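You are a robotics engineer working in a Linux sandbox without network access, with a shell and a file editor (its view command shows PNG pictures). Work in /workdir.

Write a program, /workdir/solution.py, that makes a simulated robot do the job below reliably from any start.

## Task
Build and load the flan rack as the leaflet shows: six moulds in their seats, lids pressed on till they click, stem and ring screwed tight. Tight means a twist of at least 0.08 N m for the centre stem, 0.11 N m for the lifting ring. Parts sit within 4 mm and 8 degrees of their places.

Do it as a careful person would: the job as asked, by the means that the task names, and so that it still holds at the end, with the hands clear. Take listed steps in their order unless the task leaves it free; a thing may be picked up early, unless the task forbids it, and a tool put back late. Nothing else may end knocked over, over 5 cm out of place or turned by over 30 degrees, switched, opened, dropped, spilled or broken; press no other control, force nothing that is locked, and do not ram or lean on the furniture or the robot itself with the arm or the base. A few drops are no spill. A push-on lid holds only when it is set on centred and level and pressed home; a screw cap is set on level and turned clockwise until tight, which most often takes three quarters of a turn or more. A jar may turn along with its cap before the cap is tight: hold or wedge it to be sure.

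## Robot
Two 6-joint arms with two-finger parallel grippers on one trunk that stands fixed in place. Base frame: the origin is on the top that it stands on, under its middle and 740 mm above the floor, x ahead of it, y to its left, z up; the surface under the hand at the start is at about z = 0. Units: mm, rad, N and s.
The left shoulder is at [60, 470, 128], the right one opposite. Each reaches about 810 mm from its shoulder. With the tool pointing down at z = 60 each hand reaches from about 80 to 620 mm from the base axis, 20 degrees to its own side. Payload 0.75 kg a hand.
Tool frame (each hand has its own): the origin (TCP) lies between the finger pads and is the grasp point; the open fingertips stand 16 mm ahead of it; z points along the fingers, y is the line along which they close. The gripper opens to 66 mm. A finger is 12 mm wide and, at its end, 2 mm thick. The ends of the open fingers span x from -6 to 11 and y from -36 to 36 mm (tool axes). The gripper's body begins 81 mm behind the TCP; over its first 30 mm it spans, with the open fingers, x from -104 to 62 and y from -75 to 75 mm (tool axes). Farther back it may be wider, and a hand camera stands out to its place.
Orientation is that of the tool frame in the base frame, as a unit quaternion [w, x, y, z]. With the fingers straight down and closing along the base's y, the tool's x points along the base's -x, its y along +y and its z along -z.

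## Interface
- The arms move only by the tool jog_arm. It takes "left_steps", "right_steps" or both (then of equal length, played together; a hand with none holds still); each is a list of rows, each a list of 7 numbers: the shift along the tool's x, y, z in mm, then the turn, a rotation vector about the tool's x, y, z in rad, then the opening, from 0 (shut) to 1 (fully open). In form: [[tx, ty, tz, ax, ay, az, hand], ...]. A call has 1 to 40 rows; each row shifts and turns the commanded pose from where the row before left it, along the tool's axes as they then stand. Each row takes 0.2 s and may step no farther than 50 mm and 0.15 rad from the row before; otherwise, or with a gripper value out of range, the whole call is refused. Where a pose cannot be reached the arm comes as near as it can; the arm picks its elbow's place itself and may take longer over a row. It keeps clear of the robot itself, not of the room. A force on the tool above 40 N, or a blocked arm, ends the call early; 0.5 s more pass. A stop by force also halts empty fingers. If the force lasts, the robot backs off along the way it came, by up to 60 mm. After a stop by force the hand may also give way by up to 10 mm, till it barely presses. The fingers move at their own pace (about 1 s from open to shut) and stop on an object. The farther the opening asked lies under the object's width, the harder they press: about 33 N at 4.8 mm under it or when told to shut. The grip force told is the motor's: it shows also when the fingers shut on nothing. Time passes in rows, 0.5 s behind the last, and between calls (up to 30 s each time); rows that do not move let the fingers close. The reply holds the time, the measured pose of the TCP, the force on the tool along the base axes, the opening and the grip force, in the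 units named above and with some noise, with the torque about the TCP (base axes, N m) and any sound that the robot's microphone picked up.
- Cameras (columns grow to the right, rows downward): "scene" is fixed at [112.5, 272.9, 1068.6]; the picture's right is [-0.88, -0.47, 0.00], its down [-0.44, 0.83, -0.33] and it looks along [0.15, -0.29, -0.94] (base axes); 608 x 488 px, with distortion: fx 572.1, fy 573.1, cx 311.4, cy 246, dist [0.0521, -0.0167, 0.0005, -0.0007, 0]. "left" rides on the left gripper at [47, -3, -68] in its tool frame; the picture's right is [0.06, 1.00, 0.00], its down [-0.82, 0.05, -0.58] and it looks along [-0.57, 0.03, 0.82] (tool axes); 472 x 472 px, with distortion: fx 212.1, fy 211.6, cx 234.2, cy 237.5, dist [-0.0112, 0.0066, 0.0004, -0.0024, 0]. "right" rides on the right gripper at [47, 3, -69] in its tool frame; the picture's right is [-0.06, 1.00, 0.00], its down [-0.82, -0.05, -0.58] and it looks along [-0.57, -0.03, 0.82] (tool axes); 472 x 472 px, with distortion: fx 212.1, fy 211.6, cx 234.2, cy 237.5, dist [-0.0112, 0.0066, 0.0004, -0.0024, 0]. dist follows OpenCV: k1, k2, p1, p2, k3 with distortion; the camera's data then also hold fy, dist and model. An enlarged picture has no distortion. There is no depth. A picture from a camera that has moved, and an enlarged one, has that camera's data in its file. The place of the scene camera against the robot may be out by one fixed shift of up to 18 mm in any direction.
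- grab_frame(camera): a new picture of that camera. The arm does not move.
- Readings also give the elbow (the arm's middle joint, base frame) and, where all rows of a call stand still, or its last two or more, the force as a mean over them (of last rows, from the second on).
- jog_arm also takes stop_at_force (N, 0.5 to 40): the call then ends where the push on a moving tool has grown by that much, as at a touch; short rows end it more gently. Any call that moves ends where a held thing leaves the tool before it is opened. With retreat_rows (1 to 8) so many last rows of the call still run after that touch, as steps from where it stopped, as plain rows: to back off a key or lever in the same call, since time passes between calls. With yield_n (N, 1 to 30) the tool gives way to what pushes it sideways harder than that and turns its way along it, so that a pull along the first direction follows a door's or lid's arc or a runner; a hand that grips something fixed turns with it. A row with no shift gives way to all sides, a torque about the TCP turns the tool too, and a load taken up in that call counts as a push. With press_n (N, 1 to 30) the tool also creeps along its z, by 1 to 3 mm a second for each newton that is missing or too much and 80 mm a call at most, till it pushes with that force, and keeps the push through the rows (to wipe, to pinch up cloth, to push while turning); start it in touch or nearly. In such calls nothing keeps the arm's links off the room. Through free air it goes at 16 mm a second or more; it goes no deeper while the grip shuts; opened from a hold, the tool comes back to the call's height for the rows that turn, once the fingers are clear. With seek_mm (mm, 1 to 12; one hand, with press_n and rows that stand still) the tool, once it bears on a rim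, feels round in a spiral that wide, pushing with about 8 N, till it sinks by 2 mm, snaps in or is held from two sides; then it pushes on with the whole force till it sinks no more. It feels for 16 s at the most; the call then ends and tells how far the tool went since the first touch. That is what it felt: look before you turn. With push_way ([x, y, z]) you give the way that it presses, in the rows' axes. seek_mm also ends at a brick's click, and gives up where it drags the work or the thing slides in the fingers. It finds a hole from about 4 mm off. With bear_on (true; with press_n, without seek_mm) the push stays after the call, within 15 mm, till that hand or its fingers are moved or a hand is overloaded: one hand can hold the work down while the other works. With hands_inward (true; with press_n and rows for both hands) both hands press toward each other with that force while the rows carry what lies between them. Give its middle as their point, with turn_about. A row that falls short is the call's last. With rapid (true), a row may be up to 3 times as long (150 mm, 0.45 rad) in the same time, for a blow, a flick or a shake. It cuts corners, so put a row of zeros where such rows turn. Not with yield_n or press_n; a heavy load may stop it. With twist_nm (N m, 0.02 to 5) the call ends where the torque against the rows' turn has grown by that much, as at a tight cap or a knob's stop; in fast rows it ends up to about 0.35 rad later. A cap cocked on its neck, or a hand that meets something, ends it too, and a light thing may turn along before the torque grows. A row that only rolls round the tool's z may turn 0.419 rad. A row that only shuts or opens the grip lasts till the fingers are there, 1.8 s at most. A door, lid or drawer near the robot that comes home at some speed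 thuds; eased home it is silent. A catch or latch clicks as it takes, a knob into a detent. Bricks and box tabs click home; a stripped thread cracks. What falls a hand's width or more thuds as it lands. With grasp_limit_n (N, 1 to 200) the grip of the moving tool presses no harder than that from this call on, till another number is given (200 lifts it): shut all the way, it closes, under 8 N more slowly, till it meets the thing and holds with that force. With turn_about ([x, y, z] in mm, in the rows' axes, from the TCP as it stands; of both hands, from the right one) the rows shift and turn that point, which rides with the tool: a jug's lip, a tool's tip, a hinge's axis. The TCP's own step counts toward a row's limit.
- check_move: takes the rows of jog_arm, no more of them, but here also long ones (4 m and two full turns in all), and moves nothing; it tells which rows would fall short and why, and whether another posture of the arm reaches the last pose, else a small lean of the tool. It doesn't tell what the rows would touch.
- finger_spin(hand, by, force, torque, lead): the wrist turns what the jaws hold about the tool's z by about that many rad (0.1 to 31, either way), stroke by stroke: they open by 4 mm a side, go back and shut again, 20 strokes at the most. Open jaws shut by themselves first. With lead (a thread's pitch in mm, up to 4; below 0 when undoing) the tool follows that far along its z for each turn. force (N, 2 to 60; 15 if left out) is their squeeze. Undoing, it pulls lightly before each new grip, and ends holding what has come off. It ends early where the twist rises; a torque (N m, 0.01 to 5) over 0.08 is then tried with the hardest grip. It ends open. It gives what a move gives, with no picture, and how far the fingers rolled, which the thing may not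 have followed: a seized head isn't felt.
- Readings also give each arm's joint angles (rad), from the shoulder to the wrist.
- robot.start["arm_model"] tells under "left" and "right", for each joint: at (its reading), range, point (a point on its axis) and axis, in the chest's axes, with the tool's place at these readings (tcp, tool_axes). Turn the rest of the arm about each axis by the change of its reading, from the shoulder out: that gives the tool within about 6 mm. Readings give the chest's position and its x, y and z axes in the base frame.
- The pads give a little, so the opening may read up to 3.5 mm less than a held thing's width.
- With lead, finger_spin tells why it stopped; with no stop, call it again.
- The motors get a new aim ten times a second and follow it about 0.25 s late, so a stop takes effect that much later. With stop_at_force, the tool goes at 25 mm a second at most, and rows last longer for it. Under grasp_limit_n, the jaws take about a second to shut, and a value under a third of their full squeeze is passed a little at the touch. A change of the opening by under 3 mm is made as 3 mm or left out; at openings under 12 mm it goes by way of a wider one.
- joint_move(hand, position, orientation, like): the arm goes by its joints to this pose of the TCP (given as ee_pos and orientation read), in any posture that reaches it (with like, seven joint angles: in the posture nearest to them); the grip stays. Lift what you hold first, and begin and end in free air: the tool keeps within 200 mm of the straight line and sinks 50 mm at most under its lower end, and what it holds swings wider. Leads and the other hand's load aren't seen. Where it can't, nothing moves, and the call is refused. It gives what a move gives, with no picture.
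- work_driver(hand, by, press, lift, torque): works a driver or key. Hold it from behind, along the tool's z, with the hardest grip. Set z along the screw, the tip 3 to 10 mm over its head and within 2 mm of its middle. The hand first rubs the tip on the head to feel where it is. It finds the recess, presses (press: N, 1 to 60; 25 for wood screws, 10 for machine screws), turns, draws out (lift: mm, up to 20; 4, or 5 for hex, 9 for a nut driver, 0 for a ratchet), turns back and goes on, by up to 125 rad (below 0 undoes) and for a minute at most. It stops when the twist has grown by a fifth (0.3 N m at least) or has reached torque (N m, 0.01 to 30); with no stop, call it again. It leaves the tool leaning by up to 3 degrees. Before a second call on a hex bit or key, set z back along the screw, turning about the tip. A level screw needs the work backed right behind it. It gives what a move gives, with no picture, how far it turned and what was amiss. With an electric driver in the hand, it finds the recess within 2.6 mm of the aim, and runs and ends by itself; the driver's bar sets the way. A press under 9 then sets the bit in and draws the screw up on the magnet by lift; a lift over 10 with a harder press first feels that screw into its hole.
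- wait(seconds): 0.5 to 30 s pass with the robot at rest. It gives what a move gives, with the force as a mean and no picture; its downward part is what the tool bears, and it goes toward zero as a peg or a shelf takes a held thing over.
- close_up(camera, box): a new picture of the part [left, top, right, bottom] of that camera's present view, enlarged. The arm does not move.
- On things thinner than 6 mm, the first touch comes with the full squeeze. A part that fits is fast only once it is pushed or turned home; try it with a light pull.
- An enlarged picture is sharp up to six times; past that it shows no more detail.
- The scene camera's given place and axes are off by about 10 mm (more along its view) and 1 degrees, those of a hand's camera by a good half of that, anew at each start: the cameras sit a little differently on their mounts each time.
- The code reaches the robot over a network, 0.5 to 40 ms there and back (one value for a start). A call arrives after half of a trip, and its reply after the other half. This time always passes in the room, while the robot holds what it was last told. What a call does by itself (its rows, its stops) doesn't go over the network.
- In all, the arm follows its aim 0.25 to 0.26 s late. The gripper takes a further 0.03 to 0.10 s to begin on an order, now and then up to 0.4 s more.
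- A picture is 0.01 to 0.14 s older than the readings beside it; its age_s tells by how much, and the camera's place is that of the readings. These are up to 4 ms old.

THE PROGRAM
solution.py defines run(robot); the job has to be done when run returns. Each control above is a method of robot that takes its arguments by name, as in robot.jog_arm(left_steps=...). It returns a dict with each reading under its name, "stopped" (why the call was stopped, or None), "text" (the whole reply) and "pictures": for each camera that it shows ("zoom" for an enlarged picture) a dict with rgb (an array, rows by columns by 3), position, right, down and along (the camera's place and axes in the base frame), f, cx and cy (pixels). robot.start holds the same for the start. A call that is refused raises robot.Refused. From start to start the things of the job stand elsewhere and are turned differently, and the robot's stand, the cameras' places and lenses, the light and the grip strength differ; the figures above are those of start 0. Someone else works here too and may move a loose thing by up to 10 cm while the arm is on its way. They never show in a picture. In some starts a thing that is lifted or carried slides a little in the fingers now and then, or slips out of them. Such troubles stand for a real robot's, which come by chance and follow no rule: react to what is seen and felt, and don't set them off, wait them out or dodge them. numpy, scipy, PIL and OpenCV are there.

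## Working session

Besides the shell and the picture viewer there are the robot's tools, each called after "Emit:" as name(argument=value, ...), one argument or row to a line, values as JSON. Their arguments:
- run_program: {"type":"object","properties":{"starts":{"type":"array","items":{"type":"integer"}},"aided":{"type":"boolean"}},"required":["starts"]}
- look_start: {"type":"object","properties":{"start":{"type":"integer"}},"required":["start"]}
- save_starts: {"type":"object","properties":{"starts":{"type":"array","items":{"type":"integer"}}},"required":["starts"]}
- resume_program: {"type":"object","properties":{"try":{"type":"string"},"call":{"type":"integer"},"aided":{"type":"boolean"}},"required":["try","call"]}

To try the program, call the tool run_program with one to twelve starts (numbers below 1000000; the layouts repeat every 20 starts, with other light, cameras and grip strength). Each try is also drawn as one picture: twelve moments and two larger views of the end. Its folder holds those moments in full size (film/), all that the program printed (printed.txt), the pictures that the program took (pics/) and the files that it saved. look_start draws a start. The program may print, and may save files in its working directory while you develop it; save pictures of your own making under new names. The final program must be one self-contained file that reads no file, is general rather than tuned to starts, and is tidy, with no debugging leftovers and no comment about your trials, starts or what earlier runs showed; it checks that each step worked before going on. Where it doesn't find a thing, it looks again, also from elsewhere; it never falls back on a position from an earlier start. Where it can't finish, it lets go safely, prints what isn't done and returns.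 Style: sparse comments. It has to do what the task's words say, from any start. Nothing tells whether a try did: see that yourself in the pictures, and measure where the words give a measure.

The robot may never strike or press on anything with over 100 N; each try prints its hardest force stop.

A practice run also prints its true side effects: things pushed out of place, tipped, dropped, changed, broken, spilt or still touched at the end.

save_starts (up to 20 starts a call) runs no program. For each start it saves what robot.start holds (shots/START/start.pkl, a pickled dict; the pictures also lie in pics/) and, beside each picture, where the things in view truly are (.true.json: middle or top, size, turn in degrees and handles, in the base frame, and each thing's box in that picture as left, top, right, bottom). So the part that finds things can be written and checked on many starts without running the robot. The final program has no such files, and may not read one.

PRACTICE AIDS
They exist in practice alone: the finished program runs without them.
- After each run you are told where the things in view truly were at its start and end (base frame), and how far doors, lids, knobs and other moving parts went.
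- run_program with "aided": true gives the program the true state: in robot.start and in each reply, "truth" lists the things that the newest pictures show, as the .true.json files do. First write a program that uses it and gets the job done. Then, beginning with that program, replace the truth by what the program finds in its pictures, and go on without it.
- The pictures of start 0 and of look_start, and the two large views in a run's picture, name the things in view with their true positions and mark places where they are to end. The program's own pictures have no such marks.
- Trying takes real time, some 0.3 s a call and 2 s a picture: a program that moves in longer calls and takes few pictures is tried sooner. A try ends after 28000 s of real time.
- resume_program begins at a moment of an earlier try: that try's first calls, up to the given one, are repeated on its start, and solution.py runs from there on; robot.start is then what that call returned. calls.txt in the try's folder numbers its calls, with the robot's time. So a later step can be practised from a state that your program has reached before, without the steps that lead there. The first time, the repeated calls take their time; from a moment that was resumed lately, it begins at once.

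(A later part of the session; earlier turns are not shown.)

Emit:
run_program(
  starts=[2,0,3,5],
)

```text
start 2: the program ran to its end; ended at 96 s after 115 calls; force stops 0; side effects: none; picture: runs/003_start2/film.png
truly, at the start (base frame, mm): footed flan rack middle [261.0, 39.0, 15.0], turned 83.0 degrees; pillar middle [285.0, 240.0, 47.0], turned -90.0 degrees; pillar middle [375.0, 240.0, 47.0], turned -90.0 degrees; pillar middle [465.0, 240.0, 47.0], turned -90.0 degrees; upper flan rack middle [458.0, -74.0, 20.0], turned -93.0 degrees; flan mould middle [275.0, 430.0, 28.0], turned 6.0 degrees; flan mould middle [272.0, 308.0, 28.0], turned -45.0 degrees; flan mould middle [375.0, 415.0, 28.0], turned -90.0 degrees; flan mould middle [375.0, 327.0, 28.0], turned -90.0 degrees; flan mould middle [470.0, 415.0, 28.0], turned -90.0 degrees; flan mould middle [470.0, 327.0, 28.0], turned -90.0 degrees; stem sleeve middle [532.0, -197.0, 17.0], turned -147.0 degrees; mould lid middle [299.0, -338.0, 19.0], turned -86.0 degrees; mould lid middle [159.0, -192.0, 11.0], turned 115.0 degrees; mould lid middle [394.0, -331.0, 19.0], turned -86.0 degrees; mould lid middle [381.0, -438.0, 19.0], turned -119.0 degrees
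truly, at the end (base frame, mm): footed flan rack middle [261.0, 39.0, 15.0], turned 83.0 degrees; pillar middle [285.0, 240.0, 47.0], turned -90.0 degrees; pillar middle [375.0, 240.0, 47.0], turned -90.0 degrees; pillar middle [465.0, 240.0, 47.0], turned -90.0 degrees; upper flan rack middle [458.0, -74.0, 20.0], turned -93.0 degrees; flan mould middle [275.0, 430.0, 28.0], turned 6.0 degrees; flan mould middle [272.0, 308.0, 28.0], turned -45.0 degrees; flan mould middle [375.0, 415.0, 28.0], turned -90.0 degrees; flan mould middle [375.0, 327.0, 28.0], turned -90.0 degrees; flan mould middle [470.0, 415.0, 28.0], turned -90.0 degrees; flan mould middle [470.0, 327.0, 28.0], turned -90.0 degrees; stem sleeve middle [532.0, -197.0, 17.0], turned -147.0 degrees; mould lid middle [299.0, -338.0, 19.0], turned -86.0 degrees; mould lid middle [159.0, -192.0, 11.0], turned 115.0 degrees; mould lid middle [394.0, -331.0, 19.0], turned -86.0 degrees; mould lid middle [381.0, -438.0, 19.0], turned -119.0 degrees
3] [-0.008, -0.001, 1.0, -0.01] [-4.2, -7.6, -4.5] [0.981, 0.284, 0.0, 1.009, 0.003, 1.873, 0.979] None []
1.03 79.3 [0 0 0 0 0 0] [296.2, -115.8, 281.7] [-0.008, 0.0, 1.0, -0.01] [-3.8, -6.4, -4.8] [0.981, 0.288, 0.0, 1.004, 0.003, 1.874, 0.981] None []
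1.39 80.7 [  0 -80   0   0   0   0] [295.9, -188.9, 281.5] [-0.01, -0.001, 1.0, -0.009] [3.7, 5.6, 3.6] [0.871, 0.061, 0.0, 1.318, 0.003, 1.791, 0.869] None []
0.76 81.4 [0 0 0 0 0 0] [295.7, -189.2, 281.2] [-0.01, -0.001, 1.0, -0.009] [3.8, 5.4, 3.4] [0.871, 0.061, 0.0, 1.319, 0.003, 1.791, 0.867] None []
1.46 82.7 [ 0  0 80  0  0  0] [294.5, -191.4, 201.7] [-0.01, -0.003, 1.0, -0.01] [2.3, 4.6, 1.3] [0.869, 0.037, 0.0, 1.616, 0.003, 1.517, 0.864] None []
0.75 83.5 [0 0 0 0 0 0] [294.3, -191.6, 200.7] [-0.01, -0.003, 1.0, -0.01] [3.9, 4.3, 1.9] [0.869, 0.037, 0.0, 1.618, 0.003, 1.515, 0.864] None []
1.45 84.8 [  0   0 -80   0   0   0] [293.5, -193.3, 281.2] [-0.009, -0.003, 1.0, -0.008] [-3.9, -4.4, -4.5] [0.869, 0.042, 0.0, 1.342, 0.003, 1.78, 0.864] None []
1.11 85.5 [0 0 0 0 0 0] [293.5, -193.4, 281.7] [-0.009, -0.003, 1.0, -0.009] [-4.9, -4.5, -4.6] [0.867, 0.042, 0.0, 1.34, 0.003, 1.782, 0.864] None []
pic 0.7825095653533936
pic 0.6458592414855957 (472, 472, 3) 3.13 times; it has an f, cx and cy of its own
wait 9.804585218429565 t: 96.1
left_ee_pos: [343.1, 81.8, 215.8]
left_orientation: [-0.008, 0.003, 1.0, 0.009]
left_ft_force: [-0.4, -0.3, -0.1]
left_mean force: [-0.03, 0.08, -0.07]
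left_wrist_torque: [0.01, -0.04, 0.0]
left_opening: 66.0
left_gripper_force: 0.1
left_joint angles: [0.941, 0.468, 0.0, 0.946, 0.002, 1.751, 0.934]
left_elbow: [171.1, 317.9, 368.9]
right_ee_pos: [294.1, -193.0, 282.4]
right_orientation: [-0.008, -0.002, 1.0, -0.008]
right_ft_force: [-1.8, -3.3, -2.2]
right_mean force: [-3.12, -3.32, -3.12]
right_wrist_torque: [0.03, -0.05, 0.0]
right_opening: 66.0
right_gripper_force: 0.0
right_joint angles: [0.867, 0.044, 0.0, 1.335, 0.003, 1.784, 0.864]
right_elbow: [107.1, -415.1, 424.9]
chest position: [-0.1, -0.0, 128.0]
chest axes: [[1.0, 0.0, 0.0], [0.0, 1.0, 0.0], [0.0, 0.0, 1.0]]
{'stopped': None, 'text': 'right hand would fall short: row 1 (row 1: joint 5 at its end (1 is at the shoulder); short by 236.0 mm and 0.0 rad; no clear posture reaches the last pose from here)', 'right hand would fall short': 'row 1 (row 1: joint 5 at its end (1 is at the shoulder); short by 236.0 mm and 0.0 rad; no clear posture reaches the last pose from here)', 'pictures': {}}
1798622982.0416145

start 0: the program ran to its end; ended at 95 s after 115 calls; force stops 0; side effects: none; picture: runs/003_start0/film.png
truly, at the start (base frame, mm): footed flan rack middle [307.0, 53.0, 15.0], turned 88.0 degrees; pillar middle [285.0, 190.0, 47.0], turned -90.0 degrees; pillar middle [375.0, 190.0, 47.0], turned -90.0 degrees; pillar middle [465.0, 190.0, 47.0], turned -90.0 degrees; upper flan rack middle [402.0, -151.0, 20.0], turned -96.0 degrees; flan mould middle [280.0, 365.0, 28.0], turned -90.0 degrees; flan mould middle [264.0, 267.0, 28.0], turned 45.0 degrees; flan mould middle [375.0, 365.0, 28.0], turned -90.0 degrees; flan mould middle [375.0, 277.0, 28.0], turned -90.0 degrees; flan mould middle [470.0, 365.0, 28.0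], turned -90.0 degrees; flan mould middle [470.0, 277.0, 28.0], turned -90.0 degrees; stem sleeve middle [374.0, -266.0, 25.0], turned -169.0 degrees; mould lid middle [302.0, -377.0, 19.0], turned -87.0 degrees; mould lid middle [306.0, -467.0, 19.0], turned -87.0 degrees; mould lid middle [381.0, -329.0, 19.0], turned 86.0 degrees; mould lid middle [401.0, -463.0, 19.0], turned -87.0 degrees
truly, at the end (base frame, mm): footed flan rack middle [307.0, 53.0, 15.0], turned 88.0 degrees; pillar middle [285.0, 190.0, 47.0], turned -90.0 degrees; pillar middle [375.0, 190.0, 47.0], turned -90.0 degrees; pillar middle [465.0, 190.0, 47.0], turned -90.0 degrees; upper flan rack middle [402.0, -151.0, 20.0], turned -96.0 degrees; flan mould middle [280.0, 365.0, 28.0], turned -90.0 degrees; flan mould middle [264.0, 267.0, 28.0], turned 45.0 degrees; flan mould middle [375.0, 365.0, 28.0], turned -90.0 degrees; flan mould middle [375.0, 277.0, 28.0], turned -90.0 degrees; flan mould middle [470.0, 365.0, 28.0], turned -90.0 degrees; flan mould middle [470.0, 277.0, 28.0], turned -90.0 degrees; stem sleeve middle [374.0, -266.0, 25.0], turned -169.0 degrees; mould lid middle [302.0, -377.0, 19.0], turned -87.0 degrees; mould lid middle [306.0, -467.0, 19.0], turned -87.0 degrees; mould lid middle [381.0, -329.0, 19.0], turned 86.0 degrees; mould lid middle [401.0, -463.0, 19.0], turned -87.0 degrees
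None []
1.51 77.4 [ 0 80  0  0  0  0] [342.0, -162.1, 239.2] [-0.008, -0.003, 1.0, -0.008] [-4.2, -4.9, -3.8] [0.829, 0.22, 0.0, 1.246, 0.0, 1.698, 0.824] None []
1.09 78.1 [0 0 0 0 0 0] [342.3, -161.8, 239.3] [-0.008, -0.002, 1.0, -0.008] [-4.8, -5.3, -2.8] [0.829, 0.222, 0.0, 1.244, 0.0, 1.698, 0.824] None []
1.39 79.4 [  0 -80   0   0   0   0] [343.5, -236.7, 237.9] [-0.01, -0.002, 1.0, -0.009] [5.1, 4.0, 2.5] [0.689, 0.044, 0.0, 1.484, 0.0, 1.641, 0.684] None []
0.75 80.2 [0 0 0 0 0 0] [343.2, -237.0, 237.6] [-0.01, -0.002, 1.0, -0.009] [4.8, 5.0, 2.2] [0.688, 0.044, 0.0, 1.487, 0.0, 1.641, 0.684] None []
1.38 81.5 [ 0  0 80  0  0  0] [341.6, -238.5, 164.8] [-0.003, -0.002, 1.0, -0.003] [0.5, 1.1, 2.0] [0.688, 0.045, 0.0, 1.73, 0.0, 1.377, 0.684] None []
0.82 82.2 [0 0 0 0 0 0] [341.5, -238.5, 164.3] [-0.003, -0.002, 1.0, -0.003] [-0.2, 0.8, 2.8] [0.688, 0.045, 0.0, 1.731, 0.0, 1.375, 0.684] None []
1.54 83.5 [  0   0 -80   0   0   0] [341.7, -238.4, 231.7] [-0.015, -0.002, 1.0, -0.012] [0.5, 0.2, -2.6] [0.688, 0.044, 0.0, 1.506, 0.0, 1.632, 0.684] None []
1.09 84.2 [0 0 0 0 0 0] [341.6, -238.5, 232.6] [-0.015, -0.002, 1.0, -0.012] [0.0, -0.1, -3.2] [0.688, 0.044, 0.0, 1.504, 0.0, 1.634, 0.684] None []
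pic 0.7064676284790039
pic 0.7146673202514648 (472, 472, 3) 3.13 times; it has an f, cx and cy of its own
wait 10.942558526992798 t: 94.8
left_ee_pos: [345.4, 71.5, 215.1]
left_orientation: [-0.008, 0.004, 1.0, 0.009]
left_ft_force: [1.9, -1.5, 0.5]
left_mean force: [0.61, -0.72, 0.43]
left_wrist_torque: [0.01, 0.07, -0.02]
left_opening: 66.0
left_gripper_force: 0.1
left_joint angles: [0.948, 0.517, 0.0, 0.869, 0.003, 1.78, 0.941]
left_elbow: [177.1, 307.0, 359.0]
right_ee_pos: [342.2, -238.4, 235.3]
right_orientation: [-0.012, -0.002, 1.0, -0.011]
right_ft_force: [-0.3, 1.4, -2.0]
right_mean force: [0.03, 0.61, -2.28]
right_wrist_torque: [0.05, -0.07, -0.02]
right_opening: 66.0
right_gripper_force: 0.1
right_joint angles: [0.688, 0.04, 0.0, 1.499, 0.0, 1.634, 0.682]
right_elbow: [115.1, -425.2, 425.1]
chest position: [0.1, -0.0, 127.9]
chest axes: [[1.0, 0.0, 0.0], [0.0, 1.0, 0.0], [0.0, 0.0, 1.0]]
{'stopped': None, 'text': 'right hand would fall short: row 1 (row 1: the arm is stretched; short by 222.0 mm and 0.0 rad; no clear posture reaches the last pose from here)', 'right hand would fall short': 'row 1 (row 1: the arm is stretched; short by 222.0 mm and 0.0 rad; no clear posture reaches the last pose from here)', 'pictures': {}}
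1798622983.9473002

start 3: the program ran to its end; ended at 94 s after 115 calls; force stops 0; side effects: none; picture: runs/003_start3/film.png
truly, at the start (base frame, mm): footed flan rack middle [279.0, -85.0, 15.0], turned 175.0 degrees; pillar middle [285.0, 240.0, 47.0], turned -90.0 degrees; pillar middle [375.0, 240.0, 47.0], turned -90.0 degrees; pillar middle [465.0, 240.0, 47.0], turned -90.0 degrees; upper flan rack middle [465.0, -87.0, 20.0], turned -87.0 degrees; flan mould middle [298.0, 406.0, 28.0], turned 46.0 degrees; flan mould middle [262.0, 312.0, 28.0], turned 57.0 degrees; flan mould middle [375.0, 415.0, 28.0], turned -90.0 degrees; flan mould middle [375.0, 327.0, 28.0], turned -90.0 degrees; flan mould middle [470.0, 415.0, 28.0], turned -90.0 degrees; flan mould middle [470.0, 327.0, 28.0], turned -90.0 degrees; stem sleeve middle [447.0, -211.0, 25.0], turned -25.0 degrees; mould lid middle [136.0, -216.0, 11.0], turned 173.0 degrees; mould lid middle [280.0, -397.0, 19.0], turned -90.0 degrees; mould lid middle [375.0, -307.0, 19.0], turned -90.0 degrees; mould lid middle [415.0, -438.0, 17.0], turned 143.0 degrees
truly, at the end (base frame, mm): footed flan rack middle [279.0, -85.0, 15.0], turned 175.0 degrees; pillar middle [285.0, 240.0, 47.0], turned -90.0 degrees; pillar middle [375.0, 240.0, 47.0], turned -90.0 degrees; pillar middle [465.0, 240.0, 47.0], turned -90.0 degrees; upper flan rack middle [465.0, -87.0, 20.0], turned -87.0 degrees; flan mould middle [298.0, 406.0, 28.0], turned 46.0 degrees; flan mould middle [262.0, 312.0, 28.0], turned 57.0 degrees; flan mould middle [375.0, 415.0, 28.0], turned -90.0 degrees; flan mould middle [375.0, 327.0, 28.0], turned -90.0 degrees; flan mould middle [470.0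, 415.0, 28.0], turned -90.0 degrees; flan mould middle [470.0, 327.0, 28.0], turned -90.0 degrees; stem sleeve middle [447.0, -211.0, 25.0], turned -25.0 degrees; mould lid middle [136.0, -216.0, 11.0], turned 173.0 degrees; mould lid middle [280.0, -397.0, 19.0], turned -90.0 degrees; mould lid middle [375.0, -307.0, 19.0], turned -90.0 degrees; mould lid middle [415.0, -438.0, 17.0], turned 143.0 degrees
0  0] [379.7, -156.6, 217.2] [-0.008, -0.005, 1.0, -0.01] [-4.4, -5.7, -3.6] [0.777, 0.332, 0.0, 1.159, -0.002, 1.677, 0.764] None []
1.12 77.7 [0 0 0 0 0 0] [379.9, -156.3, 217.4] [-0.008, -0.004, 1.0, -0.009] [-5.1, -6.0, -3.1] [0.777, 0.332, 0.0, 1.155, -0.002, 1.679, 0.766] None []
1.44 79.0 [  0 -80   0   0   0   0] [381.2, -231.7, 212.7] [-0.011, -0.002, 1.0, -0.01] [5.8, 5.0, 2.3] [0.639, 0.159, 0.0, 1.421, -0.002, 1.592, 0.635] None []
0.71 79.8 [0 0 0 0 0 0] [380.9, -232.0, 212.4] [-0.011, -0.002, 1.0, -0.01] [5.3, 4.3, 1.5] [0.639, 0.157, 0.0, 1.422, -0.002, 1.592, 0.635] None []
1.43 81.1 [ 0  0 80  0  0  0] [379.4, -232.8, 144.1] [-0.003, -0.003, 1.0, -0.004] [0.6, 0.7, 2.5] [0.641, 0.166, 0.0, 1.642, -0.002, 1.344, 0.634] None []
0.79 81.8 [0 0 0 0 0 0] [379.3, -232.9, 143.6] [-0.003, -0.003, 1.0, -0.004] [0.7, 0.5, 2.2] [0.641, 0.166, 0.0, 1.644, -0.002, 1.342, 0.634] None []
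1.47 83.1 [  0   0 -80   0   0   0] [379.8, -233.3, 210.1] [-0.016, -0.003, 1.0, -0.013] [-0.3, 0.9, -2.3] [0.639, 0.159, 0.0, 1.429, -0.002, 1.595, 0.632] None []
1.06 83.8 [0 0 0 0 0 0] [379.7, -233.5, 210.9] [-0.016, -0.003, 1.0, -0.013] [-1.3, -0.4, -2.9] [0.639, 0.157, 0.0, 1.428, -0.002, 1.597, 0.632] None []
pic 1.0889477729797363
pic 0.7626314163208008 (472, 472, 3) 3.13 times; it has an f, cx and cy of its own
wait 9.805771589279175 t: 94.4
left_ee_pos: [339.5, 94.1, 215.6]
left_orientation: [-0.006, 0.003, 1.0, 0.01]
left_ft_force: [-0.3, -0.5, -0.1]
left_mean force: [0.02, -0.02, -0.07]
left_wrist_torque: [0.01, 0.01, -0.01]
left_opening: 65.9
left_gripper_force: 0.0
left_joint angles: [0.932, 0.415, 0.0, 1.033, -0.002, 1.717, 0.927]
left_elbow: [164.9, 328.8, 379.0]
right_ee_pos: [380.5, -233.2, 213.3]
right_orientation: [-0.013, -0.003, 1.0, -0.011]
right_ft_force: [1.2, 2.0, -1.0]
right_mean force: [0.45, 0.69, -1.99]
right_wrist_torque: [0.02, -0.05, -0.03]
right_opening: 65.9
right_gripper_force: 0.1
right_joint angles: [0.637, 0.155, 0.0, 1.422, -0.002, 1.597, 0.632]
right_elbow: [143.9, -407.1, 414.7]
chest position: [0.2, -0.0, 128.1]
chest axes: [[1.0, 0.0, 0.0], [0.0, 1.0, 0.0], [0.0, 0.0, 1.0]]
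{'stopped': None, 'text': 'right hand would fall short: row 1 (row 1: the arm is stretched; short by 250.0 mm and 0.0 rad; no clear posture reaches the last pose from here)', 'right hand would fall short': 'row 1 (row 1: the arm is stretched; short by 250.0 mm and 0.0 rad; no clear posture reaches the last pose from here)', 'pictures': {}}
1798622982.3674698

start 5: the program ran to its end; ended at 96 s after 115 calls; force stops 0; side effects: none; picture: runs/003_start5/film.png
truly, at the start (base frame, mm): footed flan rack middle [225.0, 83.0, 15.0], turned -177.0 degrees; pillar middle [230.0, 277.0, 47.0], turned -92.0 degrees; pillar middle [320.0, 275.0, 47.0], turned -92.0 degrees; pillar middle [410.0, 272.0, 47.0], turned -92.0 degrees; upper flan rack middle [415.0, 7.0, 20.0], turned -93.0 degrees; flan mould middle [230.0, 452.0, 28.0], turned -92.0 degrees; flan mould middle [227.0, 364.0, 28.0], turned -92.0 degrees; flan mould middle [325.0, 450.0, 28.0], turned -92.0 degrees; flan mould middle [322.0, 362.0, 28.0], turned -92.0 degrees; flan mould middle [420.0, 447.0, 28.0], turned -92.0 degrees; flan mould middle [417.0, 359.0, 28.0], turned -92.0 degrees; stem sleeve middle [299.0, -191.0, 25.0], turned -117.0 degrees; mould lid middle [230.0, -278.0, 19.0], turned -86.0 degrees; mould lid middle [235.0, -368.0, 19.0], turned -86.0 degrees; mould lid middle [324.0, -272.0, 19.0], turned -86.0 degrees; mould lid middle [401.0, -360.0, 19.0], turned -87.0 degrees
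truly, at the end (base frame, mm): footed flan rack middle [225.0, 83.0, 15.0], turned -177.0 degrees; pillar middle [230.0, 277.0, 47.0], turned -92.0 degrees; pillar middle [320.0, 275.0, 47.0], turned -92.0 degrees; pillar middle [410.0, 272.0, 47.0], turned -92.0 degrees; upper flan rack middle [415.0, 7.0, 20.0], turned -93.0 degrees; flan mould middle [230.0, 452.0, 28.0], turned -92.0 degrees; flan mould middle [227.0, 364.0, 28.0], turned -92.0 degrees; flan mould middle [325.0, 450.0, 28.0], turned -92.0 degrees; flan mould middle [322.0, 362.0, 28.0], turned -92.0 degrees; flan mould middle [420.0, 447.0, 28.0], turned -92.0 degrees; flan mould middle [417.0, 359.0, 28.0], turned -92.0 degrees; stem sleeve middle [299.0, -191.0, 25.0], turned -117.0 degrees; mould lid middle [230.0, -278.0, 19.0], turned -86.0 degrees; mould lid middle [235.0, -368.0, 19.0], turned -86.0 degrees; mould lid middle [324.0, -272.0, 19.0], turned -86.0 degrees; mould lid middle [401.0, -360.0, 19.0], turned -87.0 degrees
8.9 [ 0 80  0  0  0  0] [312.0, -86.9, 217.6] [-0.006, -0.005, 1.0, -0.008] [-4.6, -6.8, -3.2] [0.988, 0.37, 0.0, 1.098, 0.002, 1.693, 0.977] None []
1.30 79.6 [0 0 0 0 0 0] [312.6, -86.5, 217.5] [-0.006, -0.004, 1.0, -0.008] [-4.2, -7.2, -4.3] [0.988, 0.374, 0.0, 1.094, 0.002, 1.695, 0.977] None []
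1.63 80.9 [  0 -80   0   0   0   0] [312.5, -160.1, 214.0] [-0.008, -0.003, 1.0, -0.009] [4.0, 6.3, 2.3] [0.887, 0.154, 0.0, 1.422, 0.002, 1.59, 0.88] None []
0.75 81.7 [0 0 0 0 0 0] [312.3, -160.4, 213.6] [-0.009, -0.004, 1.0, -0.01] [3.9, 5.7, 2.2] [0.887, 0.152, 0.0, 1.426, 0.002, 1.588, 0.88] None []
1.37 83.0 [ 0  0 80  0  0  0] [311.5, -161.2, 144.8] [-0.002, -0.004, 1.0, -0.001] [0.2, 1.2, 2.0] [0.887, 0.162, 0.0, 1.644, 0.002, 1.339, 0.876] None []
0.82 83.8 [0 0 0 0 0 0] [311.4, -161.1, 143.7] [-0.001, -0.004, 1.0, -0.001] [0.5, 0.9, 2.2] [0.887, 0.162, 0.0, 1.648, 0.002, 1.335, 0.876] None []
1.44 85.1 [  0   0 -80   0   0   0] [312.0, -160.9, 209.7] [-0.012, -0.005, 1.0, -0.013] [-0.5, 0.0, -3.0] [0.887, 0.159, 0.0, 1.431, 0.002, 1.588, 0.876] None []
1.22 85.8 [0 0 0 0 0 0] [312.0, -160.9, 210.3] [-0.011, -0.005, 1.0, -0.013] [-0.5, -0.7, -3.9] [0.887, 0.159, 0.0, 1.429, 0.002, 1.59, 0.876] None []
pic 0.8375504016876221
pic 0.7417764663696289 (472, 472, 3) 3.13 times; it has an f, cx and cy of its own
wait 10.577983617782593 t: 96.4
left_ee_pos: [312.0, 167.2, 262.6]
left_orientation: [-0.006, 0.001, 1.0, 0.009]
left_ft_force: [0.7, -0.3, -0.5]
left_mean force: [-0.03, -0.03, 0.01]
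left_wrist_torque: [0.01, 0.01, -0.03]
left_opening: 65.9
left_gripper_force: 0.1
left_joint angles: [0.876, 0.143, 0.0, 1.274, 0.0, 1.745, 0.874]
left_elbow: [125.1, 391.9, 416.0]
right_ee_pos: [312.5, -160.9, 212.8]
right_orientation: [-0.01, -0.004, 1.0, -0.01]
right_ft_force: [0.0, 1.5, -1.6]
right_mean force: [0.44, 0.96, -1.97]
right_wrist_torque: [0.01, -0.02, -0.05]
right_opening: 65.9
right_gripper_force: 0.0
right_joint angles: [0.885, 0.155, 0.0, 1.424, 0.002, 1.59, 0.876]
right_elbow: [127.1, -389.0, 415.0]
chest position: [0.0, -0.0, 128.1]
chest axes: [[1.0, 0.0, 0.0], [0.0, 1.0, 0.0], [0.0, 0.0, 1.0]]
{'stopped': None, 'text': 'right hand would fall short: row 1 (row 1: the arm is stretched; short by 225.0 mm and 0.0 rad; no clear posture reaches the last pose from here)', 'right hand would fall short': 'row 1 (row 1: the arm is stretched; short by 225.0 mm and 0.0 rad; no clear posture reaches the last pose from here)', 'pictures': {}}
1798622989.2203908
```

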